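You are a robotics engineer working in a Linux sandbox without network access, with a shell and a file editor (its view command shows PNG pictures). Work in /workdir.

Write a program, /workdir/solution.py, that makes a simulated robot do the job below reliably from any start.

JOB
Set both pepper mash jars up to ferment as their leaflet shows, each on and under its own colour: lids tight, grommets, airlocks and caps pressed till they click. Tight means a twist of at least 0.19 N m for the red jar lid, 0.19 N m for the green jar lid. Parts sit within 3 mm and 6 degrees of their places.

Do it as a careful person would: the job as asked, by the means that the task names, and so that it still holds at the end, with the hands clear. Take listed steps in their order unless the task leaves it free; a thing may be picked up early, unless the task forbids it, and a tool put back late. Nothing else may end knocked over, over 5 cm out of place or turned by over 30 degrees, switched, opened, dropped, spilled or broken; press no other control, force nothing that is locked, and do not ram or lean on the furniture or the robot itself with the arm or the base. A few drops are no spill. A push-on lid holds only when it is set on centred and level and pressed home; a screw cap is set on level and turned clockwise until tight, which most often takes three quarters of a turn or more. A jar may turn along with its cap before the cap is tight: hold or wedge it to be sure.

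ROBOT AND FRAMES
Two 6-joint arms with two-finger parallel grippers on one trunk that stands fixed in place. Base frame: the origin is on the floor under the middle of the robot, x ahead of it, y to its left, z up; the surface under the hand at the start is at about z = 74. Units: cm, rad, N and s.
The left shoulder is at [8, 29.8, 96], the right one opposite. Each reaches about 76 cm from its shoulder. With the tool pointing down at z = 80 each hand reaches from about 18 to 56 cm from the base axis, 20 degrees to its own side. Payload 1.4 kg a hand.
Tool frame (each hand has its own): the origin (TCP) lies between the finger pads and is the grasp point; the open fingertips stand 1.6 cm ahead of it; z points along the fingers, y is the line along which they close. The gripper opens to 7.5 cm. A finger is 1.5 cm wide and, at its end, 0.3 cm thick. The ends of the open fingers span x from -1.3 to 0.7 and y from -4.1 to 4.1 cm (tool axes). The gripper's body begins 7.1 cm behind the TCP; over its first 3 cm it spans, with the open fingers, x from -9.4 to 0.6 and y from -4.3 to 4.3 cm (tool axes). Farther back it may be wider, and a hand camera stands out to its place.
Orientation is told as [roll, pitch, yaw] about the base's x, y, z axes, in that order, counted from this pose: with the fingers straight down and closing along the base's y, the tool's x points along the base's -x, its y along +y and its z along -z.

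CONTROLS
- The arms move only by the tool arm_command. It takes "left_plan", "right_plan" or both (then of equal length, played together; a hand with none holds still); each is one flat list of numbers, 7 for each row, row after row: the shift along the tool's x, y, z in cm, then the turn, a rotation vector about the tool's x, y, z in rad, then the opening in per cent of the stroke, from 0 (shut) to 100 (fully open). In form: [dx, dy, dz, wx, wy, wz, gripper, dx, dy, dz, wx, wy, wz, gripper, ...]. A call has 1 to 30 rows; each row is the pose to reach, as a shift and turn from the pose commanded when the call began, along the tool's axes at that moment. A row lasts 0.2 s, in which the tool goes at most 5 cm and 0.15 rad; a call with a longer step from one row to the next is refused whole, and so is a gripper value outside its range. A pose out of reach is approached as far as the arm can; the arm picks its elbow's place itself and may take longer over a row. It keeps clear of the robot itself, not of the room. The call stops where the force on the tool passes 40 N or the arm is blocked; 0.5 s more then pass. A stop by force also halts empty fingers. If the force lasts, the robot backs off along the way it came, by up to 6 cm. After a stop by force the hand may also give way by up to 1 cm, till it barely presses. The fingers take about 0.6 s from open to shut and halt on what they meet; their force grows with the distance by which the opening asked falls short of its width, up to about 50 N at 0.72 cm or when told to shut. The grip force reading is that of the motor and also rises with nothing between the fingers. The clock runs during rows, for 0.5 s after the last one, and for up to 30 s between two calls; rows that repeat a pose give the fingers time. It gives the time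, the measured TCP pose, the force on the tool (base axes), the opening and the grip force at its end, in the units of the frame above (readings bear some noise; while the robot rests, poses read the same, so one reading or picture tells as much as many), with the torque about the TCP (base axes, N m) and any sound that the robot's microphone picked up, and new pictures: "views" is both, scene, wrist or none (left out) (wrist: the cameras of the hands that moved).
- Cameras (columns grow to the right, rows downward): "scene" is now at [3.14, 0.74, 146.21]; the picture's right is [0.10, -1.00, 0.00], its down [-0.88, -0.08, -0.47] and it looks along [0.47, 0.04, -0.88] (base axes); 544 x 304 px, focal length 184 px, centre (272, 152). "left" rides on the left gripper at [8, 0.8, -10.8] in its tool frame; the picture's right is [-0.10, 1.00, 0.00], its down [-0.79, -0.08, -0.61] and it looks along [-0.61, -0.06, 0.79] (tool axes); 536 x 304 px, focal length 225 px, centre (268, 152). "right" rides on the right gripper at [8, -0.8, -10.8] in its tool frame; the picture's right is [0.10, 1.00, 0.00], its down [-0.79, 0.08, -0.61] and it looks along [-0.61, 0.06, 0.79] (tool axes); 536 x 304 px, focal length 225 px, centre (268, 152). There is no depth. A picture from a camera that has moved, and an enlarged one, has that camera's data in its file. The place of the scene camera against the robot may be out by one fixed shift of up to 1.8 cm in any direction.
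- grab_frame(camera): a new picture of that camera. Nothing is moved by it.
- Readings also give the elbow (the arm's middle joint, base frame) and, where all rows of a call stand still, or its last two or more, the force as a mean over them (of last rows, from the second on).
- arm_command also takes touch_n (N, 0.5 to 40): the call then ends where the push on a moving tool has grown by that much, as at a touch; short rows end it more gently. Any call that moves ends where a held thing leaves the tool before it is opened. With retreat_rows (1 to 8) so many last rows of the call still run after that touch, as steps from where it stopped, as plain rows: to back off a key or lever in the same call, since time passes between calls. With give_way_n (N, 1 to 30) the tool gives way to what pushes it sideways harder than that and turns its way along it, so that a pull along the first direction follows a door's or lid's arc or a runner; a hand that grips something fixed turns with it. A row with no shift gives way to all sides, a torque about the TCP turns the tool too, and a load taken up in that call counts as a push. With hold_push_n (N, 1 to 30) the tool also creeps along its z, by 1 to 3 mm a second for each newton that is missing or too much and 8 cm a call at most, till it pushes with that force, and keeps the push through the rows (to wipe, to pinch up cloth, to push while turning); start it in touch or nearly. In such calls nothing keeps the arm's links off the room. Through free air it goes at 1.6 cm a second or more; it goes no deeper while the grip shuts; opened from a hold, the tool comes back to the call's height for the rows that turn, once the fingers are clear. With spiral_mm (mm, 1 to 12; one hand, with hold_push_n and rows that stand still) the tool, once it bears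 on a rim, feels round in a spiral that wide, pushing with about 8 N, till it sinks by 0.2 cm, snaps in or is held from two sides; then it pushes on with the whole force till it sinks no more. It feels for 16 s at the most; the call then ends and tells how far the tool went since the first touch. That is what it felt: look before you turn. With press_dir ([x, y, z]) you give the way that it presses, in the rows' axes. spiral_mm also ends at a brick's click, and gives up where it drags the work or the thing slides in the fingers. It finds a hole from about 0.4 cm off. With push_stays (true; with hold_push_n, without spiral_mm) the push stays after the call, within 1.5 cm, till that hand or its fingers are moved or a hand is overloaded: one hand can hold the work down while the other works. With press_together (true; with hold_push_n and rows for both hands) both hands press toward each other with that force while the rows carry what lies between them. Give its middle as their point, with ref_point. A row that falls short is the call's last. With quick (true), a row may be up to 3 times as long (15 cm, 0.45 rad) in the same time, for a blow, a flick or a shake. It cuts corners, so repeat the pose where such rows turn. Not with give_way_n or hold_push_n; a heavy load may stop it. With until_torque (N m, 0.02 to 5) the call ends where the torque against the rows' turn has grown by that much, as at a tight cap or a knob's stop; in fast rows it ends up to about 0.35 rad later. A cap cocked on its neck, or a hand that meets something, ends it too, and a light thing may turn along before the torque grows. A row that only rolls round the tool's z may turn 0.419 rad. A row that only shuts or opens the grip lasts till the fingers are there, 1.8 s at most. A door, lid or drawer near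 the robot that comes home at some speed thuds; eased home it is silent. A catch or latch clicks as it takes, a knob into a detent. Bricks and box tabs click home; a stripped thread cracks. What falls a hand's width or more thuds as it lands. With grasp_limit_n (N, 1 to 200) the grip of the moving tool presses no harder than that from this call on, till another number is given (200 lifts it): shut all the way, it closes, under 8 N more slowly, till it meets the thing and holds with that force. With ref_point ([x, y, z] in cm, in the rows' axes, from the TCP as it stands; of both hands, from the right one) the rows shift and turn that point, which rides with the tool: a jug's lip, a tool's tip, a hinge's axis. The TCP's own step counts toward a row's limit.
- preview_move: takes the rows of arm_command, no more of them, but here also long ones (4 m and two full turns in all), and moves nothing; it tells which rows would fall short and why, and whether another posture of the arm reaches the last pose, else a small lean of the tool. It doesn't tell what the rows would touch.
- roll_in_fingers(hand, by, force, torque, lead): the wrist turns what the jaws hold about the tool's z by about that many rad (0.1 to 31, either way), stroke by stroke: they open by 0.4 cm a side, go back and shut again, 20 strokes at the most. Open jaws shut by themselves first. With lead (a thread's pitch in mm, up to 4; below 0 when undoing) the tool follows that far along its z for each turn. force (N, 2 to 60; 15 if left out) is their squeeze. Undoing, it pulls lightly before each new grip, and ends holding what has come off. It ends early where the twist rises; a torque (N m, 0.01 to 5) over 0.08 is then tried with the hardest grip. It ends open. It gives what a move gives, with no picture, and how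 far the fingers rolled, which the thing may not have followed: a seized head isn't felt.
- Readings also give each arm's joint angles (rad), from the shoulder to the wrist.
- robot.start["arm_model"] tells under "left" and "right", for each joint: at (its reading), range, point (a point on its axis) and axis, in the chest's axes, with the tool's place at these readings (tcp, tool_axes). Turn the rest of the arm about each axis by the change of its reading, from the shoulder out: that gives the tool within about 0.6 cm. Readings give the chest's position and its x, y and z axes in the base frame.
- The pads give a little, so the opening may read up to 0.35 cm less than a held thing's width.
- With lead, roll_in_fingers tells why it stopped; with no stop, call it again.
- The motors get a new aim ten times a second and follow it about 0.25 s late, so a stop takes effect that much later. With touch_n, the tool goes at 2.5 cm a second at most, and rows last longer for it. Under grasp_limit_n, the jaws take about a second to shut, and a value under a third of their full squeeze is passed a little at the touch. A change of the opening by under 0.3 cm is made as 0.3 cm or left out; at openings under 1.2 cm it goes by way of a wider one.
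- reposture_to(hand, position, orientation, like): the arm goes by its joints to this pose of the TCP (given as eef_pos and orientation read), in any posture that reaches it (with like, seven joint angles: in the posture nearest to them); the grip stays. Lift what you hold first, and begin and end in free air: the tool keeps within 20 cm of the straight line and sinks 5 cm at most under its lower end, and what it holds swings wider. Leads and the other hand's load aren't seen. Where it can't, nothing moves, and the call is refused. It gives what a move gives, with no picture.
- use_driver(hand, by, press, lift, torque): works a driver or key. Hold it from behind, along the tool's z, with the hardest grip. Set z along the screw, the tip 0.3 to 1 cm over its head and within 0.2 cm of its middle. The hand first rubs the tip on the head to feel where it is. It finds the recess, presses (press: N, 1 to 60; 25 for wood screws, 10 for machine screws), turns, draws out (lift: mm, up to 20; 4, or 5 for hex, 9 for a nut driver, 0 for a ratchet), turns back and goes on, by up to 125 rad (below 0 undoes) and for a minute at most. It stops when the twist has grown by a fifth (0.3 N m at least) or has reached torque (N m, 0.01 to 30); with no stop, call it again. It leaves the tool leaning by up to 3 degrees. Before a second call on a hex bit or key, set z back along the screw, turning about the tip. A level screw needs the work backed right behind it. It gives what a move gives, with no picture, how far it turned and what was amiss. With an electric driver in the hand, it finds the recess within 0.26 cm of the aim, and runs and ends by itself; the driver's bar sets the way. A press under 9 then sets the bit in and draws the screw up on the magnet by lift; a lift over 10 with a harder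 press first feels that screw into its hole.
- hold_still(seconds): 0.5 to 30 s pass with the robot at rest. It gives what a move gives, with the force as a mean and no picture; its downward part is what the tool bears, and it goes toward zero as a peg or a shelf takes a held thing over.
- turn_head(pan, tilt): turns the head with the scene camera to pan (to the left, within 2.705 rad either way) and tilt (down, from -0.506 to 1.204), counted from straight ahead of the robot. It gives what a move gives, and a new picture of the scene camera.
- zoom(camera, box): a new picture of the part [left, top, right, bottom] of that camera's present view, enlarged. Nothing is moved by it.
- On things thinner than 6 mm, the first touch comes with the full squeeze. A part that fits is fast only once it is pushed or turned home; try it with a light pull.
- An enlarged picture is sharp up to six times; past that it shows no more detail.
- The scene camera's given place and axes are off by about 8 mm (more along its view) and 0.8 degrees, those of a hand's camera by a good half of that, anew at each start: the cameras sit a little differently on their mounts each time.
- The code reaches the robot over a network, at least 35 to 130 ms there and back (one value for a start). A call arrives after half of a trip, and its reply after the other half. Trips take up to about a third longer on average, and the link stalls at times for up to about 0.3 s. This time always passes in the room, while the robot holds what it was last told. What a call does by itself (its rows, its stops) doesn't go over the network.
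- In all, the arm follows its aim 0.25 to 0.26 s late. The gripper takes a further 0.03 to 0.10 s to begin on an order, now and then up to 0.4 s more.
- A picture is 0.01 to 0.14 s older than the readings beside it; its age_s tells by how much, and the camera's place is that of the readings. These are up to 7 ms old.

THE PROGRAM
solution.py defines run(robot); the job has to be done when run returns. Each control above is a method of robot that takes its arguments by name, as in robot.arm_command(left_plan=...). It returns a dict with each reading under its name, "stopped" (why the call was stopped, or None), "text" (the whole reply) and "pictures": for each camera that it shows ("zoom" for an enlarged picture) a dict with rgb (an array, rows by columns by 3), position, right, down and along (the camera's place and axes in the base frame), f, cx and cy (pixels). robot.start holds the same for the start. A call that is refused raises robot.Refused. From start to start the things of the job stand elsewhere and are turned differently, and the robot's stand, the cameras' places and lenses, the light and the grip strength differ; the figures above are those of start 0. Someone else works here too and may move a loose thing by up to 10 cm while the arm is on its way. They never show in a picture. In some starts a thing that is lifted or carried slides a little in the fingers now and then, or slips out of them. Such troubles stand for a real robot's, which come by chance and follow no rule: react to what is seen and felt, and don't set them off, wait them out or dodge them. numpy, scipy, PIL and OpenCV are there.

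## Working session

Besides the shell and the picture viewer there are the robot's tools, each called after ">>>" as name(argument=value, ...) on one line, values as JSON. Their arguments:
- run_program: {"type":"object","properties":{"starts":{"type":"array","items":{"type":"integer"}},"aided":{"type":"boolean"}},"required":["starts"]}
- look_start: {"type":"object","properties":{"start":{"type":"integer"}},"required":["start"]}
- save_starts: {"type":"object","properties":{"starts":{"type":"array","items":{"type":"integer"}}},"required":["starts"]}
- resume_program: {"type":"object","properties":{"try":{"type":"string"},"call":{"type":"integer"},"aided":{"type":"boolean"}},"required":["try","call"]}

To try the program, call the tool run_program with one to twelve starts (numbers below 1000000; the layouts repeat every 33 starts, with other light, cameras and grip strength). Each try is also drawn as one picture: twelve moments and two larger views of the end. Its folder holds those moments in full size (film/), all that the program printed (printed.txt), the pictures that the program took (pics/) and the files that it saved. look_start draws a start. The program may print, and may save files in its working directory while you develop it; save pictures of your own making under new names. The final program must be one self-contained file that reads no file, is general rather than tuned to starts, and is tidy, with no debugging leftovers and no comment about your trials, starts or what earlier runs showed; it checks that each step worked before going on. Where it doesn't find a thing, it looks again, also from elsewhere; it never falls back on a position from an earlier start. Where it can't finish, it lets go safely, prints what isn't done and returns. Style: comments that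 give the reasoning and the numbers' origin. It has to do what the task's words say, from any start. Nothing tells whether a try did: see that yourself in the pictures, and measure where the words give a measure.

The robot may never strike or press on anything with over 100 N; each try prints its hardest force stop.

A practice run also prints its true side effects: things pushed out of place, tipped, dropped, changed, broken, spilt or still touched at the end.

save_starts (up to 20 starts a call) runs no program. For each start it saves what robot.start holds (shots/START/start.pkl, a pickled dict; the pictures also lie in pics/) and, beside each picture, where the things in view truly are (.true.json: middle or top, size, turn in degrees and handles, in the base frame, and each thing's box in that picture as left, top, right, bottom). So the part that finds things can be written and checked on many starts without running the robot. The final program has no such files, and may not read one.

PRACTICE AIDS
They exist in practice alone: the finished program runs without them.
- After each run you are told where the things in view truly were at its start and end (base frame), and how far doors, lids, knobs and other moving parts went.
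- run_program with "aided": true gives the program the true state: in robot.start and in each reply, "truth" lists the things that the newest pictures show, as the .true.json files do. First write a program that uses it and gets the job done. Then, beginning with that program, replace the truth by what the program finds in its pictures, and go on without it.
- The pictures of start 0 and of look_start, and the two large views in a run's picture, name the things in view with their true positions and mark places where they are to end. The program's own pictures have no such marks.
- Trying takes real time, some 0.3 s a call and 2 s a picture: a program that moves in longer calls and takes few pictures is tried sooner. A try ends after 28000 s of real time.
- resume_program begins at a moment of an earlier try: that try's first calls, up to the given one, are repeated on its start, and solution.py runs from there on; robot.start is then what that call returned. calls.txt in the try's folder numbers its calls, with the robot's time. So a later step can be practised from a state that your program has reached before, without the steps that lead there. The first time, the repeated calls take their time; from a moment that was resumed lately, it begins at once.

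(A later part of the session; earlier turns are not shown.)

```bash
cd /workdir && cat src/e_vision.py src/g_hand.py
```

```text
# ---------------------------------------------------------------------------
# Fitting known shapes to pictures by their edges
# ---------------------------------------------------------------------------

def camera_pose(picture):
    axes = np.c_[picture["right"], picture["down"], picture["along"]]
    return frame(Rotation.from_matrix(axes).as_matrix(), picture["position"])


class View:
    """A picture and its camera, whose pose is the filter's and not the one that is told."""

    def __init__(self, picture, camera, covers=()):
        self.rgb, self.camera, self.f = picture["rgb"], camera, float(picture["f"])
        self.centre = np.array([picture["cx"], picture["cy"]]) - 0.5  # of pixel middles
        self.height, self.width = self.rgb.shape[:2]
        self.smooth = cv2.GaussianBlur(self.rgb.astype(np.float32), (0, 0), 0.8)
        self.covered = np.zeros((self.height, self.width), np.uint8)  # by the robot itself
        for corners in covers:
            pixels = np.clip(self.project(corners), -20000, 20000).astype(np.int32)
            cv2.fillConvexPoly(self.covered, cv2.convexHull(pixels), 1)

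    @property
    def eye(self):
        return self.camera.pose[:3, 3]

    def project(self, points):
        local = carry(inverse(self.camera.pose), points)
        return self.centre + self.f * local[..., :2] / np.maximum(local[..., 2:], 0.5)

    def depth(self, points):
        pose = self.camera.pose
        return (np.asarray(points) - pose[:3, 3]) @ pose[:3, 2]

    def scale(self, thing):
        """Pixels to a cm at the thing."""
        return self.f / max(self.depth(thing.middle), 3.0)

    def inside(self, pixels, border=2):
        return ((pixels > border) & (pixels < (self.width - 1 - border, self.height - 1 - border))).all(-1)

    def sample(self, pixels, image=None):
        pixels = np.asarray(pixels, np.float32)
        return cv2.remap(self.smooth if image is None else image, pixels[..., 0], pixels[..., 1],
                         cv2.INTER_LINEAR, borderMode=cv2.BORDER_REPLICATE)

    def on_plane(self, pixels, height):
        """Where the rays of the pixels meet a level plane."""
        pixels = np.asarray(pixels, float)
        rays = np.concatenate([(pixels - self.centre) / self.f, np.ones(pixels.shape[:-1] + (1,))], -1)
        rays = rays @ self.camera.pose[:3, :3].T
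        return self.eye + rays * (height - self.eye[2]) / np.minimum(rays[..., 2:], -1e-3)


def outline(shape, eye, step):
    """Points on the shape's edges about step apart, and their tangents; all in its own frame."""
    points, tangents = [], []
    lines = list(shape.lines)
    for radius, z in shape.rings:
        count = int(np.clip(2 * np.pi * radius / step, 10, 90))
        a = np.arange(count) * 2 * np.pi / count
        points.append(np.c_[radius * np.cos(a), radius * np.sin(a), np.full(count, z)])
        tangents.append(np.c_[-np.sin(a), np.cos(a), np.zeros(count)])
    for radius, z0, z1, *centre in shape.barrels:
        x, y = centre or (0, 0)
        away = np.hypot(eye[0] - x, eye[1] - y)
        if away > 1.2 * radius:
            for a in np.arctan2(eye[1] - y, eye[0] - x) + np.array([-1, 1]) * np.arccos(radius / away):
                lines.append(np.array([(x + radius * np.cos(a), y + radius * np.sin(a), z) for z in (z0, z1)]))
    for a, b in lines:
        count = int(np.clip(np.linalg.norm(b - a) / step, 1, 40))
        points.append(a + (b - a) * ((np.arange(count) + 0.5) / count)[:, None])
        tangents.append(np.tile(unit(b - a), (count, 1)))
    return np.concatenate(points), np.concatenate(tangents)


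def hidden(points, eye, thing):
    """Which of the points the thing hides from the eye."""
    skin = 0.03  # solids are shrunk by this, so that they don't hide their own edges
    back = inverse(thing.pose)
    p = carry(back, points)
    d = carry(back, eye) - p
    d = np.where(np.abs(d) < 1e-9, 1e-9, d)
    result = np.zeros(len(p), bool)
    drums, boxes = thing.shape.opaque
    for low, high in boxes:
        a, b = (low + skin - p) / d, (high - skin - p) / d
        result |= np.maximum(np.minimum(a, b).max(1), 0) < np.minimum(np.maximum(a, b).min(1), 1)
    flat = d[:, 0] ** 2 + d[:, 1] ** 2
    nearest = -(p[:, 0] * d[:, 0] + p[:, 1] * d[:, 1]) / flat
    miss = p[:, 0] ** 2 + p[:, 1] ** 2 - nearest ** 2 * flat
    for radius, z0, z1 in drums:
        half = np.sqrt(np.maximum((radius - skin) ** 2 - miss, 0) / flat)
        a, b = (z0 + skin - p[:, 2]) / d[:, 2], (z1 - skin - p[:, 2]) / d[:, 2]
        result |= (np.maximum(np.maximum(np.minimum(a, b), nearest - half), 0)
                   < np.minimum(np.minimum(np.maximum(a, b), nearest + half), 1))
    return result


def visible_edges(view, thing, others, step, border=2):
    """Points on the edges of the thing that the view shows (own frame), and their tangents."""
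    eye, pose, middle = view.eye, thing.pose, thing.middle
    depth = view.depth(middle)
    reach = view.f * thing.shape.size / max(depth - thing.shape.size, 1.0)
    if depth < 3 or not view.inside(view.project(middle), border - reach):
        return np.zeros((0, 3)), np.zeros((0, 3))
    local, tangents = outline(thing.shape, carry(inverse(pose), eye), step)
    points = carry(pose, local)
    pixels = view.project(points)
    keep = view.inside(pixels, border) & (view.depth(points) > 2) & ~hidden(points, eye, thing)
    if "finger" not in thing.kind:
        keep &= view.sample(pixels[None], view.covered)[0] == 0
    sight = unit(middle - eye)
    for other in others:
        offset = other.middle - eye
        near = np.linalg.norm(offset - (offset @ sight) * sight) < other.shape.size + thing.shape.size
        if other is not thing and near:
            keep &= ~hidden(points, eye, other)
    return local[keep], tangents[keep]


def across(view, pose, local, tangents):
    """Edge points in the base frame, their pixels, and the edges' unit normals in the picture."""
    points = carry(pose, local)
    pixels = view.project(points)
    along = unit(view.project(carry(pose, local + 0.01 * tangents)) - pixels)
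    return points, pixels, np.c_[-along[:, 1], along[:, 0]]


def contrast(step, level):
    """Strength of a colour step. A change of hue counts more than one of brightness,
    which shadows make as well; dividing by the level evens out the light."""
    bright = (step * unit(level + 4.0)).sum(-1)
    hue = np.maximum((step ** 2).sum(-1) - bright ** 2, 0)
    return np.sqrt(bright ** 2 + 6.0 * hue) / (np.linalg.norm(level, axis=-1) + 25.0)


def find_edges(view, pixels, normals, window):
    """For each point the offset of the best edge within about window pixels, and a weight."""
    stride = max(0.5, window / 8)
    reach = int(np.ceil(1.5 * window / stride))
    offsets = np.arange(-reach - 1, reach + 2) * stride
    line = pixels[:, None] + offsets[:, None] * normals[:, None]
    sideways = 1.5 * max(stride, 1.0) * np.c_[normals[:, 1], -normals[:, 0]][:, None]
    colours = sum(view.sample(line + s * sideways) for s in (-1, 0, 1)) / 3
    strength = contrast((colours[:, 2:] - colours[:, :-2]) / min(stride, 1.0),
                        (colours[:, 2:] + colours[:, :-2]) / 2)
    offsets, before, here, after = offsets[2:-2], strength[:, :-2], strength[:, 1:-1], strength[:, 2:]
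    peaks = np.where((here >= before) & (here > after), here, 0)
    best = np.argmax(np.sqrt(peaks) * np.exp(-0.5 * (offsets / window) ** 2), 1)
    rows = np.arange(len(best))
    a, b, c, peak = before[rows, best], here[rows, best], after[rows, best], peaks[rows, best]
    found = offsets[best] + stride * np.clip(0.5 * (a - c) / np.minimum(a - 2 * b + c, -1e-9), -1, 1)
    return found, peak ** 2 / (peak ** 2 + 0.06 ** 2)  # grain alone gives about 0.02


def edge_field(view, grid, shrink):
    """For a grid of pixels, shrink apart: (cos 2a, sin 2a) of each edge normal a, 0 off edges."""
    taps = [(0, 0)] if shrink < 1.3 else 0.4 * shrink * np.array([(-1, -1), (-1, 1), (1, -1), (1, 1)])
    image = sum(view.sample(grid + tap) for tap in taps) / len(taps)
    dx, dy = (cv2.Sobel(image, cv2.CV_32F, *order, scale=0.25) for order in ((1, 0), (0, 1)))
    xx, yy, diagonal = (contrast(step, image) ** 2 for step in (dx, dy, dx + dy))
    field = np.dstack([xx - yy, diagonal - xx - yy]) / (xx + yy + 0.06 ** 2)[..., None]
    return cv2.GaussianBlur((field * view.inside(grid, 0)[..., None]).astype(np.float32), (0, 0), 0.8)


def search(view, thing, others, reach, poses=None, patches=()):
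    """Slides the thing's outline over the picture, by up to reach cm, for each of the poses.

    Gives the best share of matching edges, its pose and its shift in pixels. A patch is a map
    of how well the pixels suit one of the thing's colours, the points that have this colour,
    and the share of the score that is left if they don't show it.
    """
    start, per_cm = thing.local, view.scale(thing)
    best = (0.0, thing.pose, np.zeros(2))
    shrink = max(1.0, per_cm * thing.shape.size / 70, per_cm / 11)
    slide = int(np.ceil(reach * per_cm / shrink))
    templates = []
    for pose in [thing.pose] if poses is None else poses:
        thing.pose = pose
        local, tangents = visible_edges(view, thing, others, 2.5 * shrink / per_cm)
        if len(local) >= 10:
            templates.append((pose,) + across(view, pose, local, tangents)[1:])
    thing.local = start
    if not templates:
        return best
    everywhere = np.concatenate([pixels for _, pixels, _ in templates])
    middle = (everywhere.min(0) + everywhere.max(0)) / 2
    half = int(np.abs(everywhere - middle).max() / shrink) + 1
    grid = middle + shrink * np.stack(np.meshgrid(*[np.arange(-half - slide, half + slide + 1)] * 2), -1)
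    field = edge_field(view, grid, shrink)
    patches = [(view.sample(grid, likeness), points, rest) for likeness, points, rest in patches]
    far = np.hypot(*np.meshgrid(*[np.arange(-slide, slide + 1)] * 2)) / slide
    for pose, pixels, normals in templates:
        columns, rows = np.rint((pixels - middle) / shrink).astype(int).T + half
        stamp = np.zeros((2 * half + 1, 2 * half + 1, 2), np.float32)
        doubled = np.c_[normals[:, 0] ** 2 - normals[:, 1] ** 2, 2 * normals[:, 0] * normals[:, 1]]
        np.add.at(stamp, (rows, columns), doubled / len(pixels))
        score = cv2.matchTemplate(field, stamp, cv2.TM_CCORR) - 0.05 * far ** 2
        for likeness, points, rest in patches:
            spots = np.clip(np.rint((view.project(carry(pose, points)) - middle) / shrink).astype(int) + half, 0, 2 * half)
            fill = sum(likeness[y:y + len(score), x:x + len(score)] for x, y in spots) / len(spots)
            score *= np.minimum(rest + fill / 0.35, 1)
        row, column = np.unravel_index(np.argmax(score), score.shape)
        if score[row, column] > best[0]:
            best = (float(score[row, column]), pose, shrink * (np.array([column, row]) - slide))
    return best


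def edge_slopes(view, thing, points, normals):
    """How many pixels edge points move along their normals for a step of the filter's state."""
    pose = view.camera.pose
    local = carry(inverse(pose), points)
    depth = local[:, 2:]
    pull = view.f / depth * np.c_[normals, -(normals * local[:, :2]).sum(1, keepdims=True) / depth] @ pose[:3, :3].T
    return np.c_[pull, np.cross(points, pull)] @ (thing.slopes() - view.camera.slopes())


MATCH = 0.25  # share of matching edges from which a search counts as a find; bare table gives 0.1


def fit(views, things, scenery):
    """Corrects the belief by pictures that were taken from one place.

    Gives for each thing in view the share of its edges that were met, 0 if it isn't there.
    """
    met, sights = {}, {}
    for thing in things:
        counts = [len(visible_edges(view, thing, scenery, 0.3)[0]) for view in views]
        view = views[np.argmax([count * view.f ** 0.4 for count, view in zip(counts, views)])]
        local, tangents = visible_edges(view, thing, scenery, max(0.12, 4.0 / view.scale(thing)))
        if len(local) >= 10 and view.scale(thing) * thing.shape.size > 6:
            met[thing] = 0.0
            reach = np.clip(0.3 + 3.5 * thing.doubt(view.camera), 0.5, 4.0)
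            score, _, slide = search(view, thing, scenery, reach)
            if score > MATCH:
                sights[thing] = (view, local, tangents, across(view, thing.pose, local, tangents)[1] + slide, reach)

    def rounds():
        # First the finds of the search are brought to agree, then each edge is looked for,
        # ever more narrowly. Neighbouring points err alike, so a thing counts as 20 at most.
        for rough, width in [(True, 1.0), (True, 0.4), (True, 0.15)] + [(False, w) for w in (0.25, 0.15, 0.1, 0.06, 0.05)]:
            parts = []
            for thing, (view, local, tangents, searched, reach) in sights.items():
                per_cm = view.scale(thing)
                points, pixels, normals = across(view, thing.pose, local, tangents)
                if rough:
                    window = 2 * max(width * reach, 0.3) * per_cm
                    found, weight, noise = ((searched - pixels) * normals).sum(1), np.ones(len(local)), 0.3 * per_cm
                else:
                    window = max(width * per_cm, 1.2)
                    found, weight = find_edges(view, pixels, normals, window)
                    noise = np.hypot(max(0.45, 0.35 * window), thing.shape.blur * per_cm)
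                    met[thing] = float(np.mean(weight * (np.abs(found) < max(1.0, 0.05 * per_cm))))
                parts.append((edge_slopes(view, thing, points, normals), found,
                              weight / noise ** 2 / max(1.0, len(local) / 20), np.full(len(local), 0.6 * window)))
            yield [np.concatenate(column) for column in zip(*parts)]

    if sights:
        views[0].camera.belief.absorb(rounds())
    return met


# ---------------------------------------------------------------------------
# A hand: where it truly is, and how to move it in spite of its soft joints
# ---------------------------------------------------------------------------

# From the readings while stepping in free air and while pressing on the table: a joint is a
# spring (N m/rad) with friction (N m), which grows by a share of the torque that it bears.
STIFFNESS = np.array([80.0, 80.0, 80.0, 10.0, 10.0, 10.0])
FRICTION = np.array([0.28, 0.26, 0.28, 0.06, 0.055, 0.055])
FRICTION_SHARE = np.array([0.085, 0.085, 0.085, 0.04, 0.085, 0.085])
PULSE_GAIN = np.array([0.4, 0.7, 0.3, 0.1, 0.4, 0.4])  # how much more than a small step its pulse must be
# From pictures of known things: the true angles differ from the read ones by fixed offsets,
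# by a slack that changes with the posture, by backlash at the base and by give at the wrist.
OFFSET, SLACK = np.radians([1.0, 1.7, 1.7, 1.7, 1.7, 2.0]), np.radians([0.1, 0.08, 0.1, 0.14, 0.14, 0.14])
BACKLASH, WRIST_GIVE = 0.003, 0.005
FULL_GAP = 7.5
# Rough weights: the link (see links()), how many joints carry it, its middle, and newtons.
WEIGHTS = [(0, 2, (0, 0, 13), 14.0), (1, 3, (0, 0, 12), 10.0), (2, 4, (0, 0, 4), 7.0), (4, 6, (-4.4, 0, -10.5), 11.0)]

# Slices through a finger: height along the tool, its two edges, and its thickness.
FINGER = np.array([(1.55, -0.3, 0.65, 0.3), (0.8, -1.1, 0.72, 0.42), (0.0, -1.9, 0.8, 0.5), (-1.0, -2.6, 0.9, 0.65),
                   (-2.0, -3.3, 1.0, 1.05), (-3.2, -4.1, 1.15, 1.5), (-4.6, -6.0, 1.3, 2.05), (-6.0, -8.5, 1.4, 2.5)])


def finger_points(gap, grow=0.0):
    """Points on both fingers in the tool's frame: finger, slice, point, coordinate."""
    return np.array([[[(x, s * (gap / 2 + y), z + grow) for x in (far - grow, (far + near) / 2, near + grow)
                       for y in (-grow, thick + grow)] for z, far, near, thick in FINGER] for s in (-1, 1)])


def own_weight(q, side):
    """The torques (N m) with which the joints hold the arm up."""
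    frames, screws, total = links(q, side), jacobian(q, side), 0.0
    for link, joints, middle, weight in WEIGHTS:
        lever = np.cross((frames[link] @ np.r_[middle, 1.0])[..., :3], UP)
        total = total + weight * (np.arange(6) < joints) * (screws[..., 2, :] + (lever[..., None] * screws[..., 3:, :]).sum(-2)) / 100
    return total


class Overload(Exception):
    """The hand met something that it should not have met."""


class Hand:
    def __init__(self, robot, belief, name):
        self.robot, self.belief, self.name, self.side = robot, belief, name, SIDE[name]
        self.error = np.zeros(12)  # offsets, then slack
        self.flank = 0.0  # the way the base joint last turned, -1 to 1
        self.held, self.grasp, self.load, self.opening = None, None, 0.0, FULL_GAP
        self.sounds = ""
        self.take(robot.start)
        self.aim = self.read
        belief.enrol(self, np.r_[OFFSET, SLACK])
        self.picture = robot.start["pictures"][name]
        mount = inverse(self.read) @ camera_pose(self.picture)
        self.camera = Node(belief, self, self.pose @ mount, spread(0.45, 0.45, 0.4, 0.4))
        self.fingers = [Thing(self, kind, None, self.pose @ shift(y=side * FULL_GAP / 2), np.zeros(6))
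                        for kind, side in (("left finger", 1), ("right finger", -1))]

    def take(self, reply):
        """The joint angles are read more finely than the tool's orientation, and its position more finely still."""
        self.gap = reply[self.name + "_finger_gap"]
        self.force, self.moment = np.array(reply[self.name + "_contact_force"]), np.array(reply[self.name + "_moment"])
        q = np.delete(reply[self.name + "_joint angles"], 2)
        place = forward(q, self.side)[:3, 3]
        self.read_angles = q + 0.8 * np.linalg.pinv((about(place) @ jacobian(q, self.side))[:3], 0.1) @ (reply[self.name + "_eef_pos"] - place)
        self.read = forward(self.read_angles, self.side)
        self.nudge(np.zeros(12))

    def misreading(self, q, flank):
        """True less read joint angles."""
        sag = own_weight(q, self.side) * [0, 0, 0, -WRIST_GIVE, 0, 0]
        return self.error[:6] + self.error[6:] + sag - np.multiply.outer(flank, [BACKLASH, 0, 0, 0, 0, 0])

    def dead_band(self, q, effort=0.0):
        """How far each joint trails its aim."""
        return (FRICTION + FRICTION_SHARE * np.abs(own_weight(q, self.side) + effort)) / STIFFNESS

    def burden(self, q):
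        return torques(q, self.side, carry(self.held.local, self.held.pivot), self.load * UP) if self.load else 0.0

    def nudge(self, step):
        self.error += step
        self.angles = self.read_angles + self.misreading(self.read_angles, self.flank)
        self.pose = forward(self.angles, self.side)
        self.screws = jacobian(self.angles, self.side)

    def slopes(self):
        slopes = np.zeros((6, len(self.belief.covariance)))
        slopes[:, self.block] = np.c_[self.screws, self.screws]
        return slopes

    def reach(self, poses):
        """True joint angles for true poses, and how far the joints keep from their limits (rad).

        A nearly straight elbow has little reach left, so there 9 cm of reach count as one rad.
        Folded past 2.8 rad, the arm meets itself.
        """
        q, margin = solve(poses, self.side)
        read = q - self.error[:6]
        room = np.minimum(read - JOINT_LOW, JOINT_HIGH - [0, 0, 0.25, 0, 0, 0] - read).min(-1)
        bend = np.minimum(q, read)[..., 2] - ELBOW_STRAIGHT
        reserve = (UPPER_ARM + FOREARM) * (1 - np.cos(bend / 2)) * np.sign(bend) / 9
        return q, np.where(q[..., 2] > ELBOW_STRAIGHT, np.minimum(room, reserve), margin - 0.2)

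    def send(self, aims, **options):
        """Plays aims for the read joint angles, in as many rows as their steps need."""
        aims = np.clip(np.r_[[solve(self.aim, self.side)[0]], aims], JOINT_LOW + [0.01, 0.01, 0.08, 0.01, 0.01, 0.01], JOINT_HIGH - 0.01)
        poses = forward(aims, self.side)
        steps = inverse(poses[:-1]) @ poses[1:]
        counts = np.maximum(np.linalg.norm(steps[:, :3, 3], axis=1) / 4.6, np.linalg.norm(rotvec(steps[:, :3, :3]), axis=1) / 0.135)
        poses = forward(np.concatenate([np.linspace(a, b, int(count) + 2)[1:]
                                        for a, b, count in zip(aims, aims[1:], counts)]), self.side)
        for part in np.array_split(poses, -(-len(poses) // 30)):
            rows = inverse(self.aim) @ part
            rows = np.c_[rows[:, :3, 3], rotvec(rows[:, :3, :3]), np.full(len(part), 100 * self.opening / FULL_GAP)]
            reply = self.robot.arm_command(**{self.name + "_plan": rows.ravel().tolist()}, **options)
            self.take(reply)
            self.sounds += str(reply.get("heard") or "")
            self.aim = part[-1]
            if reply["stopped"]:
                self.stay()
                raise Overload(reply["stopped"])

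    def stay(self):
        """A stop leaves the robot with an aim that it doesn't tell, so it is given a known one."""
        self.aim = self.read
        try:
            self.take(self.robot.reposture_to(
                hand=self.name, position=self.aim[:3, 3].tolist(), like=np.insert(self.read_angles, 2, 0).tolist(),
                orientation=Rotation.from_matrix(self.aim[:3, :3] @ TOOL_DOWN).as_euler("xyz").tolist()))
        except self.robot.Refused:
            pass  # the unknown aim is less than a centimetre from here

    def move(self, aims, steps):
        """Plays the aims, and books what the steps of the joints do to their backlash and slack."""
        start = self.read_angles[0]
        try:
            self.send(aims)
        finally:
            for step in steps[:, 0] + (self.read_angles[0] - start - steps[:, 0].sum()) / len(steps):
                self.flank = np.clip(self.flank + step / BACKLASH, -1, 1)
            keep = 0.95 * np.exp(-np.abs(steps).sum(0).max() / 0.3)
            self.error[6:] *= keep
            self.belief.loosen(self, np.r_[np.full(6, 1e-4), SLACK * np.sqrt(1 - keep ** 2)], np.repeat([1.0, keep], 6))
            self.nudge(np.zeros(12))

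    def follow(self, path, push=0.0, at=(0.0, 0.0, 0.0)):
        """Goes through true joint angles, one set a row, leading each joint by its dead band.

        Meanwhile a point of the tool is to push down with so many newtons.
        Just aiming lower would also push sideways, by half as much.
        """
        steps = np.diff(np.r_[[self.angles], path], axis=0)
        ways, flanks = [np.zeros(6)], [self.flank]
        for step in steps:
            ways.append(np.clip(ways[-1] + step / 0.002, -1, 1))
            flanks.append(np.clip(flanks[-1] + step[0] / 0.001, -1, 1))
        effort = torques(path, self.side, at, -np.multiply.outer(push, UP)) + self.burden(path)
        leads = self.dead_band(path, effort) * ways[1:]
        self.move(path - self.misreading(path, np.array(flanks[1:])) + leads + effort / STIFFNESS, steps)

    def jog(self, step):
        """Moves some joints a little and rests all of them in the middle of their dead bands.

        A short pulse lands within 3 mrad; a slow ramp sticks and slips, and scatters twice as far.
        """
        burden = self.burden(self.angles)
        rest = self.read_angles + step + burden / STIFFNESS
        pulse = np.sign(step) * (self.dead_band(self.angles, burden) + 0.002) + np.clip(PULSE_GAIN * step, -0.01, 0.01)
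        self.move(np.array([rest + pulse, rest]), step[None])

    def glide(self, *poses, speed=8.0):
        """Goes straight through the poses at so many cm/s, easing off at the end."""
        path, start = [], self.pose
        for pose in poses:
            step = offset_from(pose, start, np.zeros(3))
            rows = int(np.ceil(max(np.linalg.norm(step[:3]), 15 * np.linalg.norm(step[3:])) / (0.2 * speed) + 0.01))
            share = np.arange(1, rows + 1) / rows
            if pose is poses[-1]:
                share = np.sin(np.arange(1, rows + 2) / (rows + 1) * np.pi / 2)
            path.append(between(start, pose, share))
            start = pose
        self.follow(solve(np.concatenate(path), self.side)[0])

    def shoulder_step(self, angles, point, height):
        """The step of the shoulder alone that takes a point of the tool to the height."""
        step = np.zeros(6)
        for _ in range(2):
            place = carry(forward(angles + step, self.side), point)
            step[1] += (height - place[2]) / (about(place) @ jacobian(angles + step, self.side))[2, 1]
        return step

    def take_aim(self, goal, point, over, within=0.05):
        """Hovers so that sink() will land a point of the tool where the goal has it.

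        A move of all joints scatters by a millimetre, since the big ones stick and slip. So
        the wrist makes the last corrections, and then only the shoulder moves.
        Tells whether the hand had to move.
        """
        height = carry(goal, point)[2]
        scale = np.r_[within, within, 0.01, np.radians([1.2, 1.2, 0.8])]
        for attempt in range(10):
            landing = self.angles + self.shoulder_step(self.angles, point, height)
            miss = offset_from(goal, forward(landing, self.side), point) / scale
            if max(np.hypot(*miss[:2]) / (1 + attempt / 10), *np.abs(miss[3:]) / (1 + attempt / 3)) < 1:
                break
            slopes = about(carry(goal, point)) @ jacobian(landing, self.side) / scale[:, None]
            step = np.linalg.lstsq(slopes, miss, rcond=None)[0]
            step[np.abs(step) < [0.012, 0, 0.014, 0, 0, 0]] = 0
            free = [1, 3, 4, 5]
            step[free] += np.linalg.lstsq(slopes[:, free], miss - slopes @ step, rcond=None)[0]
            step[np.abs(step) < [0, 9, 0, 0.0013, 0.0013, 0.005]] = 0
            if abs(carry(forward(self.angles + step, self.side), point)[2] - height - over) > 0.5 * over:
                step += self.shoulder_step(self.angles + step, point, height + over)
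            self.jog(step)
        return attempt > 0

    def sink(self, point, height, within=0.08):
        """Takes a point of the tool up or down to the height by the shoulder alone.

        Tells whether it got there; on what is in the way it presses with about 2 N.
        """
        for _ in range(6):
            before = carry(self.pose, point)[2]
            if abs(height - before) < within:
                return True
            way = np.clip(height - before, -0.9, 0.9)
            self.jog(self.shoulder_step(self.angles, point, before + way))
            if abs(way) > 0.3 and (carry(self.pose, point)[2] - before) / way < 0.25:
                break
        return False

    def grip(self, opening, force=None):
        self.opening = float(np.clip(opening, 0, FULL_GAP))
        self.send(solve(self.aim, self.side)[0][None], **({"grasp_limit_n": force} if force else {}))

    def finger_hulls(self):
        """For each finger the corners of two convex pieces that enclose it."""
        fingers = carry(self.pose, finger_points(self.gap, 0.08 + 2 * self.camera.doubt(self)))
        return [[finger[part].reshape(-1, 3) for part in (slice(0, 4), slice(3, 8))] for finger in fingers]
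```

```bash
cd /workdir && cat src/h_bench.py src/i_grips.py src/j_job.py
```

```text
# ---------------------------------------------------------------------------
# The bench: what stands where, how to look at it, and how to get about without touching it
# ---------------------------------------------------------------------------

# Balls that stand for an arm, by pictures of it: link (see links()), centre and radius.
BALLS = ([(0, (0, 0, z), 4.8) for z in (11, 17, 22)] + [(1, (0, 0, 0), 5.8)]
         + [(1, (-1, 0, z), 4.8) for z in (6, 11, 16, 21)] + [(2, (0, 0, 0), 4.6)]
         + [(2, (x, 0, WRIST_LINK), 3.8) for x in (0, -4, -7.5)]
         + [(4, (-HAND_CRANK, 0, z), 3.3) for z in (-11, -14)]
         + [(4, (x, y, -8.2), 1.9) for x in (-7.9, -4.4, -0.9) for y in (-3, 0, 3)]
         + [(4, (x, 0, -12.3), 1.2) for x in (1, 3.5, 6)] + [(4, (8.7, 0, -11.7), 2.4)])
RADII = np.array([radius for _, _, radius in BALLS])
FAR = 4.0  # distances are of no interest beyond this
# What the robot keeps its hands away from, as preview_move tells, seen from an arm's yaw axis:
# the plate that the arms stand on, and the arm's own foot.
BODY = Shape(drums=[(8.0, 60, 106)], boxes=[np.array([(-40, -72, 60), (12, 12, 86)])])

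PARTS = ([("leaflet", None), ("stand", None), ("rack", None), ("rack", None)]
         + [(kind, colour) for kind in ("lid", "cap", "jar", "grommet", "airlock") for colour in ("red", "green")]
         + [("weight", None), ("weight", None), ("bell", None), ("bell", None)])  # the surest finds first


def balls(q, side):
    frames = links(q, side)
    return np.stack([(frames[link] @ np.r_[centre, 1.0])[..., :3] for link, centre, _ in BALLS], -2)


def parked(hand):
    """High and to the side, where an arm hides nothing from the scene camera and its own camera sees the stand."""
    return tool_pose((24, 32 * hand.side - 1, 111), -0.2 * hand.side, np.radians(36))


class Trouble(Exception):
    """A step went wrong in a way that calls for a new look at the table."""


class Bench:
    def __init__(self, robot):
        self.robot, self.belief = robot, Belief()
        self.hands = [Hand(robot, self.belief, name) for name in SIDE]
        # The scene camera's error along the table is booked on the table and all that is on it.
        self.table = Node(self.belief, None, np.eye(4), spread(0.9, 0, 0, 0.7))
        self.parts = [Thing(self.table, kind, colour, np.eye(4), np.zeros(6)) for kind, colour in PARTS]
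        self.known = []
        self.random = np.random.default_rng(0)
        for hand in self.hands:
            fit([self.view(hand, hand.picture)], hand.fingers, [])
            hand.glide(parked(hand), speed=15)
        picture = robot.turn_head(pan=0.13, tilt=0.98)["pictures"]["scene"]
        self.camera = Node(self.belief, self.table, camera_pose(picture), spread(0.01, 0.8, 0.7, 0.01))
        self.overview = View(picture, self.camera)
        self.extent = table_extent(self.overview)
        self.furnish()
        self.survey()
        for hand in self.hands:
            self.take_bearings(hand)

    def furnish(self):
        """A wall runs along the table's left and far edges, and a fridge stands at its right."""
        (near, right), (far, left) = self.extent
        SHAPES["top"] = Shape(boxes=[np.array([(near, right, 0), (far, left, TABLE_Z)])])
        SHAPES["walls"] = Shape(boxes=np.array([[(-99, left + 0.5, 0), (199, 199, 199)], [(far, -199, 0), (199, 199, 199)],
                                                [(near - 6, -199, 0), (199, right - 2.5, 87)]]))
        SHAPES["plate"] = Shape(boxes=[np.array([(-30, -42, 80), (16, 42, 89)])])  # hides near things from the hands
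        self.top, self.walls, self.plate = (Thing(self.table, kind, None, self.table.pose, np.zeros(6))
                                            for kind in ("top", "walls", "plate"))

    def loose(self, part):
        return part.parent is self.table

    def stack(self, thing):
        """The thing, all that it stands on and, but for the stand, all that is fitted to these."""
        under = [thing] if self.loose(thing) else self.stack(thing.parent)
        return under + [part for part in self.known if part.parent is thing and (thing.kind != "stand")] + [thing]

    def other(self, hand):
        return self.hands[hand is self.hands[0]]

    def make_way(self, worker=None):
        for hand in self.hands:
            if hand is not worker:
                self.travel(hand, parked(hand))
                if hand.opening > 2 and not hand.held:
                    hand.grip(1.5)  # open fingers would hide the stand from its camera

    def survey(self):
        """Checks all things in an enlarged scene picture and looks for those that are missing."""
        self.make_way()
        low, high = self.extent
        pixels = self.overview.project(lattice(np.r_[low, TABLE_Z], np.r_[high, TABLE_Z + 9]))
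        size = np.array([self.overview.width, self.overview.height])
        tile = size // 4
        counts = np.minimum(np.ceil(np.ptp(pixels, axis=0) / tile).astype(int), 4)
        corner = np.clip((pixels.min(0) + pixels.max(0) - counts * tile) // 2, 0, size - counts * tile).astype(int)
        view = View(stitch([self.robot.zoom(camera="scene", box=np.r_[at, at + tile].tolist())["pictures"]["zoom"]
                            for at in corner + tile * np.array(list(np.ndindex(*counts)))]), self.camera)
        first = not self.known
        for part in filter(self.loose, self.known):
            self.belief.loosen(part, spread(0.3, 0, 0, 3))
        for part, share in fit([view], self.known, self.known).items():
            if share < 0.3 and self.loose(part):
                self.known.remove(part)
        self.find(view)
        if first:
            self.extent = table_extent(view)
            self.furnish()

    def find(self, view):
        tint, found = tints(view, *self.extent), []
        for part in self.parts:
            if part not in self.known:
                score, pose = locate(view, tint, self.extent, part, self.known, resting_poses(part.kind))
                if score > FOUND:
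                    part.put(self.table, pose, spread(0.5, 0.1, 1.0, 3) if part.kind == "leaflet" else spread(0.5, 0.02, 0.2, 5))
                    self.known.append(part)
                    found.append(part)
        fit([view], found, self.known)

    def view(self, hand, picture):
        """A view through a hand's camera, with that gripper and the other arm masked."""
        other, bare = self.other(hand), View(picture, hand.camera)
        covers = sum(hand.finger_hulls(), [carry(hand.pose, lattice((-10, -6.5, -7.5), (1.6, 6.5, -6.2)))])
        near_finger = other.finger_hulls()[int(carry(inverse(other.pose), bare.eye)[1] > 0)]
        arm = balls(other.angles, other.side)[:, None] + RADII[:, None, None] * unit(lattice(-np.ones(3), np.ones(3)))
        return View(picture, hand.camera, covers + [hull for hull in near_finger + list(arm) if bare.depth(hull).min() > 3])

    def take_bearings(self, hand):
        """The first picture of a hand's camera may be 3 cm off, so it should show many things."""
        self.make_way(hand)
        hand.opening = FULL_GAP
        self.travel(hand, tool_pose((30, 5 + 17 * hand.side, 96), -0.3 * hand.side, 0.15))
        picture = self.robot.grab_frame(camera=hand.name)["pictures"][hand.name]
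        fit([self.view(hand, picture)], self.known + hand.fingers, self.known + [self.plate])

    def look_through(self, hand, focus, wide=False):
        """Fits an enlarged picture round the things, and with wide the whole picture too."""
        sketch = View(hand.picture, hand.camera)
        pixels = sketch.project(np.concatenate([carry(thing.pose, thing.shape.skin()) for thing in focus]))
        size = np.array([sketch.width, sketch.height])
        border = sketch.scale(focus[0]) * (0.8 + 2 * focus[0].doubt(hand))
        box = np.rint(size * np.clip(((np.ptp(pixels, axis=0) + 2 * border) / size).max(), 1 / 6, 0.7))
        corner = np.clip((pixels.min(0) + pixels.max(0) - box) // 2, 0, size - box)
        pictures = [self.robot.zoom(camera=hand.name, box=np.r_[corner, corner + box].astype(int).tolist())["pictures"]["zoom"]]
        if wide:
            pictures.append(self.robot.grab_frame(camera=hand.name)["pictures"][hand.name])
        fingers = hand.fingers if hand.gap > 7.4 else []
        return fit([self.view(hand, picture) for picture in pictures], self.known + fingers, self.known + [self.plate])

    def look(self, hand, *focus, wide=False):
        """One camera tells depth only to 3 mm or so, so that of the parked hand looks on from the side.

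        Gives for each thing the best share of its edges that a picture has met.
        """
        met, onlooker = self.look_through(hand, focus, wide), self.other(hand)
        sketch = View(onlooker.picture, onlooker.camera)
        if sketch.inside(sketch.project(focus[0].middle)):
            for thing, share in self.look_through(onlooker, focus).items():
                met[thing] = max(share, met.get(thing, 0))
        return met

    def clearance(self, hand, q, gap, spare=()):
        """For each set of joint angles the least distance between the arm and anything else.

        The fingers and what they hold may touch the things to spare.
        """
        tips = finger_points(gap).reshape(-1, 3)
        if hand.held:
            tips = np.r_[tips, carry(hand.held.local, hand.held.shape.skin())]
        arm = balls(q, hand.side)
        points = np.concatenate([arm, carry(forward(q, hand.side), tips)], 1)
        radii = np.r_[RADII, np.zeros(len(tips))]
        other = self.other(hand)
        theirs = np.r_[balls(other.angles, other.side), [other.pose[:3, 3] - 2 * other.pose[:3, 2]]]
        apart = cdist(arm.reshape(-1, 3), theirs) - np.r_[RADII, 6.0]
        least = np.minimum((apart.min(1).reshape(len(q), -1) - RADII).min(1) - 1.5, FAR)
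        as_read = (balls(q - hand.error[:6], hand.side) * [1, hand.side, 1] - YAW_AXIS * [1, 1, 0])[:, 8:]
        least = np.minimum(least, (BODY.distance(as_read) - RADII[8:]).min(1))
        for thing in self.known + [self.top, self.walls]:
            if thing is not hand.held:
                count = len(RADII) if thing in spare else len(radii)
                rows, columns = np.nonzero(cdist(points[:, :count].reshape(-1, 3), [thing.middle]).reshape(len(q), -1)
                                           < radii[:count] + thing.shape.size + FAR)
                distance = thing.shape.distance(carry(inverse(thing.pose), points[rows, columns])) - radii[columns]
                np.minimum.at(least, rows, distance)
        return least

    def detours(self, hand, start, goal):
        """Ways to the goal as lists of poses: straight, up and over, and then by chance."""
        yield [goal]
        shoulder = YAW_AXIS * [1, hand.side, 1]

        def moved(pose, height, back):
            towards = unit((shoulder - pose[:3, 3]) * [1, 1, 0])
            return frame(p=back * towards + max(height - pose[2, 3], 0) * UP) @ pose

        for height in range(80, 110, 4):
            for leave, arrive in ((0, 0), (0, 7), (7, 0), (7, 7), (15, 15)):
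                yield [moved(start, height, leave), moved(goal, height, arrive), goal]
        lean = np.arccos(np.clip(-start[2, 2], -1, 1))
        for _ in range(300):
            bearing, radius = self.random.uniform(-1.2, 0.4) * hand.side, self.random.uniform(22, 50)
            point = shoulder + (radius * np.cos(bearing), radius * np.sin(bearing), self.random.uniform(-10, 14))
            via = tool_pose(point, bearing + self.random.uniform(-0.4, 0.4), lean if hand.load else self.random.uniform(0.2, 1.0))
            height, back = self.random.uniform(76, 98), self.random.uniform(0, 8)
            yield [moved(start, height, back), via, moved(goal, height, back), goal]

    def travel(self, hand, goal, spare=()):
        """Goes to the goal with room to spare, and the slower the less room there is."""
        start = hand.pose
        if np.linalg.norm(offset_from(goal, start, np.zeros(3)) * [1, 1, 1, 22, 22, 22]) < 1.2:
            return
        gap = max(hand.gap, hand.opening)
        ends, limits = hand.reach(np.array([start, goal]))
        room_at_ends = self.clearance(hand, ends, gap, spare)
        if limits[1] < 0 or room_at_ends[1] < -0.2:
            raise Trouble(f"no room for the {hand.name} hand")
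        for wish in (2.5, 1.2):
            for corners in self.detours(hand, start, goal):
                legs = [np.linalg.norm(offset_from(b, a, np.zeros(3)) * [1, 1, 1, 22, 22, 22]) for a, b in zip([start] + corners, corners)]
                poses = np.concatenate([between(a, b, np.linspace(0, 1, int(leg) + 2)[1:])
                                        for a, b, leg in zip([start] + corners, corners, legs)])
                q, margin = hand.reach(poses)
                if margin.min() < min(0.06, limits.min() - 0.01):
                    continue
                way = np.concatenate([sum(legs[:i]) + np.linspace(0, leg, int(leg) + 2)[1:] for i, leg in enumerate(legs)])
                room = self.clearance(hand, q, gap, spare)
                needed = np.minimum(room_at_ends[0] + 0.12 * way, room_at_ends[1] + 0.12 * (way[-1] - way)) - 0.25
                if (room > np.minimum(needed, wish)).all():
                    to_corner = np.abs(way[:, None] - np.cumsum([0] + legs)).min(1)
                    speed = np.minimum(np.minimum(5 + 5 * np.maximum(room, 0), 5 + 3 * to_corner), 14 if hand.load else 21)
                    clock = np.cumsum(np.diff(np.r_[0, way]) / speed)
                    ticks = np.linspace(0, clock[-1], int(clock[-1] / 0.2) + 2)[1:]
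                    q = np.r_[[hand.angles], q]
                    hand.follow(np.stack([np.interp(ticks, np.r_[0, clock], angle) for angle in q.T], 1))
                    if np.abs(hand.angles - q[-1]).max() > 0.05:
                        hand.stay()
                        raise Trouble(f"the {hand.name} hand has fallen short")
                    return
        raise Trouble(f"no free way for the {hand.name} hand")


# ---------------------------------------------------------------------------
# Choosing a hand and a grip that suit both the part's place and its goal
# ---------------------------------------------------------------------------

PINCH = np.array([0.15, 0.0, 1.15])  # the point of the tool that goes on a part's axis
SPINS = np.radians(np.arange(0, 360, 6))


class Grip:
    """A way to hold a part across its axis, at several leans of the fingers against that axis.

    Where the part stands, the fingertips are at the given height over its bottom. Where it
    lies, they pinch that height of its axis and reach past it by depth.
    """

    def __init__(self, width, squeeze, height, leans=np.arange(0, 81, 5), depth=None, rolls=(0,)):
        self.width, self.squeeze, self.height, self.opening = width, squeeze, height, min(width + 1.7, FULL_GAP)
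        self.leans, self.rolls, self.lying = np.radians(leans), np.radians(rolls), depth is not None
        self.holds = tool_pose(np.zeros(3), 0.0, self.leans)  # the tool's poses in the part's frame
        self.holds[:, :3, 3] = height * UP - self.holds[:, :3, :3] @ PINCH
        tips = carry(self.holds, finger_points(0).reshape(-1, 3))
        if self.lying:
            side = np.sign(self.leans)
            self.holds[:, 0, 3] += side * (depth - (side[:, None] * tips[..., 0]).max(1))
        else:
            self.holds[:, 2, 3] += height - tips[..., 2].min(1)

    def tools(self, pose, upright=False):
        """The tool's poses on a part at that pose, by lean and by turn about the part's axis."""
        if upright or not self.lying:
            return spun(pose, SPINS) @ self.holds[:, None]
        level = np.arctan2(-pose[2, 1], -pose[2, 0])  # its x then points down, and the fingers close level
        return spun(pose, level + np.pi * (self.leans < 0)[:, None] + self.rolls) @ self.holds[:, None]


# The fingertips stay clear of the table, of the lid under a grommet and of the shoulders of a
# jar. Rubber and thin parts get a light squeeze; the full one flattens a grommet to half its width.
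STANDING = {"jar": Grip(4.84, 50, 7.65), "weight": Grip(1.44, 30, 1.05), "lid": Grip(5.56, 50, 0.35),
            "grommet": Grip(2.38, 3, 0.72), "airlock": Grip(3.38, 45, 4.7), "bell": Grip(2.22, 15, 2.05),
            "cap": Grip(3.94, 20, 0.35)}
# An airlock that lies across the arm's reach or by a wall is drawn nearer by its stem, which
# is so far off the table that the fingers can close aslant.
ACROSS = np.r_[np.arange(45, 156, 5), -np.arange(45, 156, 5)]
LYING = {"airlock": [Grip(3.38, 45, 4.6, ACROSS, 1.25, (0, -10, 10)),
                     Grip(0.9, 30, 0.85, -np.arange(80, 141, 10), 0.65, (0, -12, 12, -24, 24, -36, 36, -46, 46))]}


def grips_for(part):
    """The first one also serves to fit the part."""
    return [STANDING[part.kind]] if part.pose[2, 2] > 0.7 else LYING[part.kind]


def spun(pose, spins):
    return pose @ frame(turn(2, spins))


def ease(bench, hand, tools, opening, spare, limit=600):
    """How well the arm takes each of the tool poses: 1 is with ease, under 0 not at all."""
    flat = tools.reshape(-1, 4, 4)
    q, margin = hand.reach(flat)
    # Past the limits, the wrist should not be bent far aside and the fingers should close level.
    score = np.minimum((margin - 0.04) / 0.25, 1) - 0.15 * (q[:, 4] - np.pi / 2) ** 2 - 0.02 * q[:, 5] ** 2
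    score *= 1 - np.abs(flat[:, 2, 1])
    score[(flat[:, 2] @ np.c_[finger_points(opening).reshape(-1, 3), np.ones(96)].T).min(1) < TABLE_Z + 0.1 - bool(hand.held)] = -1
    chosen = np.flatnonzero(score > 0)
    for some in np.array_split(chosen, len(chosen) // limit + 1) if len(chosen) else ():
        room = bench.clearance(hand, q[some], opening, spare)
        score[some] = np.where(room > 0.15, score[some] * (np.minimum(room / 1.5, 1) * 0.9 + 0.1 * room / FAR), room - 0.15)
    return score.reshape(tools.shape[:-2])


def seat_ease(bench, hand, grip, seat):
    """The ease of each lean and spin at the seat and just above it."""
    spare = bench.stack(seat.host)
    score = np.minimum(*(ease(bench, hand, grip.tools(seat.at(height), True), grip.opening, spare)
                         for height in (seat.release, seat.mouth + 1.5)))
    if seat.kind == "lid":  # it is turned on at once, clockwise
        score = np.min([np.roll(score, steps, 1) for steps in range(7)], 0)
    if grip.lying:  # flatter than this, the lid hides the grommet from the camera
        score[(grip.leans < 0) | (grip.leans > np.radians(76))] = -1
    # A moderate lean shows the camera most and loads the wrist least.
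    best = np.radians(50 if grip.lying else 25)
    return score * (1 - 0.35 * np.minimum((grip.leans - best) ** 2, 2))[:, None]


def free_spots(bench, part):
    """Poses in which the part could be put down on the table."""
    low, high = bench.extent
    points = level_grid(low + 7, high - 6, 5.0).reshape(-1, 3) + UP
    for other in bench.known:
        if other is not part:
            points = points[other.shape.distance(carry(inverse(other.pose), points)) > part.shape.size + 1.0]
    poses = resting_poses(part.kind)[::3 if part.kind == "airlock" else 99]
    return (frame(p=points * [1, 1, 0])[:, None] @ poses).reshape(-1, 4, 4)


def both(a, b):
    """The ease of two poses that are both needed."""
    return np.where(np.minimum(a, b) > 0, 0.8 * np.minimum(a, b) + 0.2 * np.maximum(a, b), 0)


def plan_move(bench, part, seat, shun=0.0):
    """Gives a hand, a grip, the tool's pose in the part's frame, and where to put the part down
    first, if at all. With shun, chance has that much of a say, so that a new try differs."""
    def for_hands(tools, grip):
        return np.array([ease(bench, hand, tools, grip.opening, spare) for hand in bench.hands])

    spare = [bench.top] + bench.stack(part)
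    grips = grips_for(part)
    picks = [for_hands(grip.tools(part.pose), grip) for grip in grips]
    seats = np.array([seat_ease(bench, hand, grips[0], seat) for hand in bench.hands])
    if part.kind == "jar":  # square, so it fits its pocket in four ways only
        onward = np.max([np.roll(seats, quarter * len(SPINS) // 4, 2) for quarter in range(4)], 0)
    else:
        onward = seats.max(2, keepdims=True)
    score, grip, spot = both(picks[0], onward), grips[0], None
    if score.max() < 0.4:
        spots = free_spots(bench, part)
        stops = [np.moveaxis(for_hands(np.array([way.tools(pose)[:, ::9 if way.lying else 3] for pose in spots]), way).max(3), 1, 0)
                 for way in grips]
        # Where no one stop will do, any stop that gives the next plan much choice is a gain.
        then = both(stops[0], seats.max(2)).max((1, 2))
        gain = then + 0.02 * (stops[0] > 0.3).mean((1, 2))
        best = score.max()
        for way, pick, stop in zip(grips, picks, stops):
            worth = both(both(pick.max(2), stop).max((1, 2)), gain) * np.where(then > 0, 0.6, 0.01)
            if worth.max() > best:
                best, at = worth.max(), np.argmax(worth)
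                score, grip, spot = both(pick, stop[at][..., None]), way, spots[at]
    if score.max() <= 0:
        raise Trouble(f"the {part.name} is out of reach")
    score = score * (1 + shun * bench.random.random(score.shape))
    side, lean, spin = np.unravel_index(np.argmax(score), score.shape)
    plan_move.last = (score.max(), np.degrees(grip.leans[lean]), picks[0].max(), seats.max())
    return bench.hands[side], grip, inverse(part.pose) @ grip.tools(part.pose)[lean, spin], spot


# ---------------------------------------------------------------------------
# Picking a part up and putting it down
# ---------------------------------------------------------------------------

SEEN = 0.25  # the least share of met edges for a thing that is where it is thought to be
JAR_WEIGHT = 2.9  # N, from how far the joints give under it; the other parts are too light to tell


def see(bench, hand, part, *host, wide=False):
    """Looks at the part and its host, and once more with a wider search if one doesn't show.

    The glass of a jar may hardly show, so the stand bears witness for a jar that is in it.
    """
    witnesses = [thing.parent if thing.kind == "jar" else thing for thing in host]
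    for attempt in range(2):
        met = bench.look(hand, part, *host, wide=wide or attempt > 0)
        missing = [thing for thing in [part] + witnesses if met.get(thing, SEEN) < SEEN]
        if not missing:
            return met
        for thing in missing:
            if thing is part and not bench.loose(part):
                bench.belief.loosen(part, spread(0.4, 0.3, 4, 6))
            else:
                bench.belief.loosen(bench.stack(thing)[0], spread(0.8, 0, 0, 5))
    raise Trouble(f"the {missing[0].name} is not where it should be")


def lookout(bench, hand, part, tool):
    """A pose back from the grip that shows the whole part, with the fingers higher than any loose jar.

    It is as like the grip as may be, since the errors of the joints change with the posture.
    """
    outward = (part.middle - YAW_AXIS * [1, hand.side, 1])[:2]
    plain = tool_pose(tool[:3, 3], np.arctan2(*outward[::-1]), np.radians([20, 50]))
    turned = np.concatenate([[tool]] + [between(tool, pose, [0.3, 0.6, 1.0]) for pose in plain])
    poses = np.concatenate([shift(z=up) @ turned @ shift(z=-back) for back in (7, 10, 13, 16) for up in (0, 2, 4, 6)])
    q, margin = hand.reach(poses)
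    room = bench.clearance(hand, q, hand.opening)
    view = View(hand.picture, hand.camera)
    skin = carry(hand.pose @ inverse(poses) @ part.pose, part.shape.skin())  # as it would stand before the camera
    score = np.minimum(margin / 0.15, 1) + np.minimum(room / 2.5, 1) + np.minimum(poses[:, 2, 3] - 86, 0) / 6
    score += 3 * view.inside(view.project(skin), 15).mean(1) - 9 * ((margin < 0.03) | (room < 0.3))
    score -= np.linalg.norm(poses[:, :3, 3] - tool[:3, 3], axis=1) / 50 + np.linalg.norm(poses[:, :3, :3] - tool[:3, :3], axis=(1, 2))
    return poses[np.argmax(score)]


def close_on(hand, part, grip):
    hand.grip(0, grip.squeeze)
    if not 0.6 < hand.gap / grip.width < 1.15:
        hand.grip(grip.opening)
        raise Trouble(f"the fingers missed the {part.name}")
    centred = inverse(hand.pose) @ part.pose
    centred[1, 3] -= carry(centred, (0, 0, grip.height))[1]
    part.put(hand, hand.pose @ centred, np.r_[0.15, 0.05, 0.15, np.radians([1.5, 2.5, 1.5])])
    hand.held, hand.grasp = part, grip


def pick_up(bench, hand, part, grip, hold):
    bench.make_way(hand)
    hand.opening = grip.opening
    bench.travel(hand, lookout(bench, hand, part, part.pose @ hold))
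    bench.belief.loosen(part, spread(0.15, 0, 0, 2))
    see(bench, hand, part, wide=True)
    bench.travel(hand, shift(z=0.7) @ part.pose @ hold, [bench.top] + bench.stack(part))
    see(bench, hand, part)
    hand.take_aim(part.pose @ hold, PINCH, 0.7, within=0.08)
    hand.sink(PINCH, carry(part.pose @ hold, PINCH)[2], within=0.12)
    close_on(hand, part, grip)
    hand.load = JAR_WEIGHT * (part.kind == "jar")
    hand.glide(shift(z=2.5) @ hand.pose, speed=5)
    see(bench, hand, part)


def let_go(hand, parent, sigma, by=1.3):
    part = hand.held
    pose = part.pose
    hand.held, hand.load = None, 0.0
    hand.grip(hand.grasp.width + by)
    part.put(parent, pose, sigma)


def withdraw(hand):
    hand.glide(shift(z=2.0) @ hand.pose @ shift(z=-1.5), speed=6)


def put_down(bench, hand, spots):
    """Puts the held part down at the one of the spots that suits the hand best."""
    part = hand.held
    poses = spun(spots[:, None], SPINS).reshape(-1, 4, 4)
    score = ease(bench, hand, poses @ inverse(part.local), hand.grasp.width + 1.3, [bench.top])
    if score.max() <= 0:
        raise Trouble(f"there is no place to put the {part.name} down")
    pose = poses[np.argmax(score)]
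    bench.travel(hand, shift(z=2.0) @ pose @ inverse(part.local))
    bench.look(hand, part, wide=True)
    hand.load = 0.0
    hand.glide(shift(z=-0.1) @ pose @ inverse(part.local), speed=3)
    pose[:2, 3] = part.pose[:2, 3]
    let_go(hand, bench.table, np.zeros(6))
    part.put(bench.table, pose, spread(0.3, 0.02, 0.2, 6))
    withdraw(hand)


def fetch(bench, seat):
    """Gives a hand that holds the part for the seat in such a way that it reaches the seat."""
    for _ in range(4):
        parts = [part for part in bench.known if part.kind == seat.kind and part.colour in (seat.colour, None)
                 and (bench.loose(part) or part is seat.part)]
        if not parts:
            raise Trouble(f"no {seat.kind} is to be seen")
        part = min(parts, key=lambda part: np.linalg.norm(part.middle - seat.at(0)[:3, 3]))
        hand, grip, hold, spot = plan_move(bench, part, seat, shun=0.4 * seat.failures)
        pick_up(bench, hand, part, grip, hold)
        if spot is None:
            return hand
        put_down(bench, hand, spot[None])
    raise Trouble(f"no grip on the {part.name} reaches its place")
```

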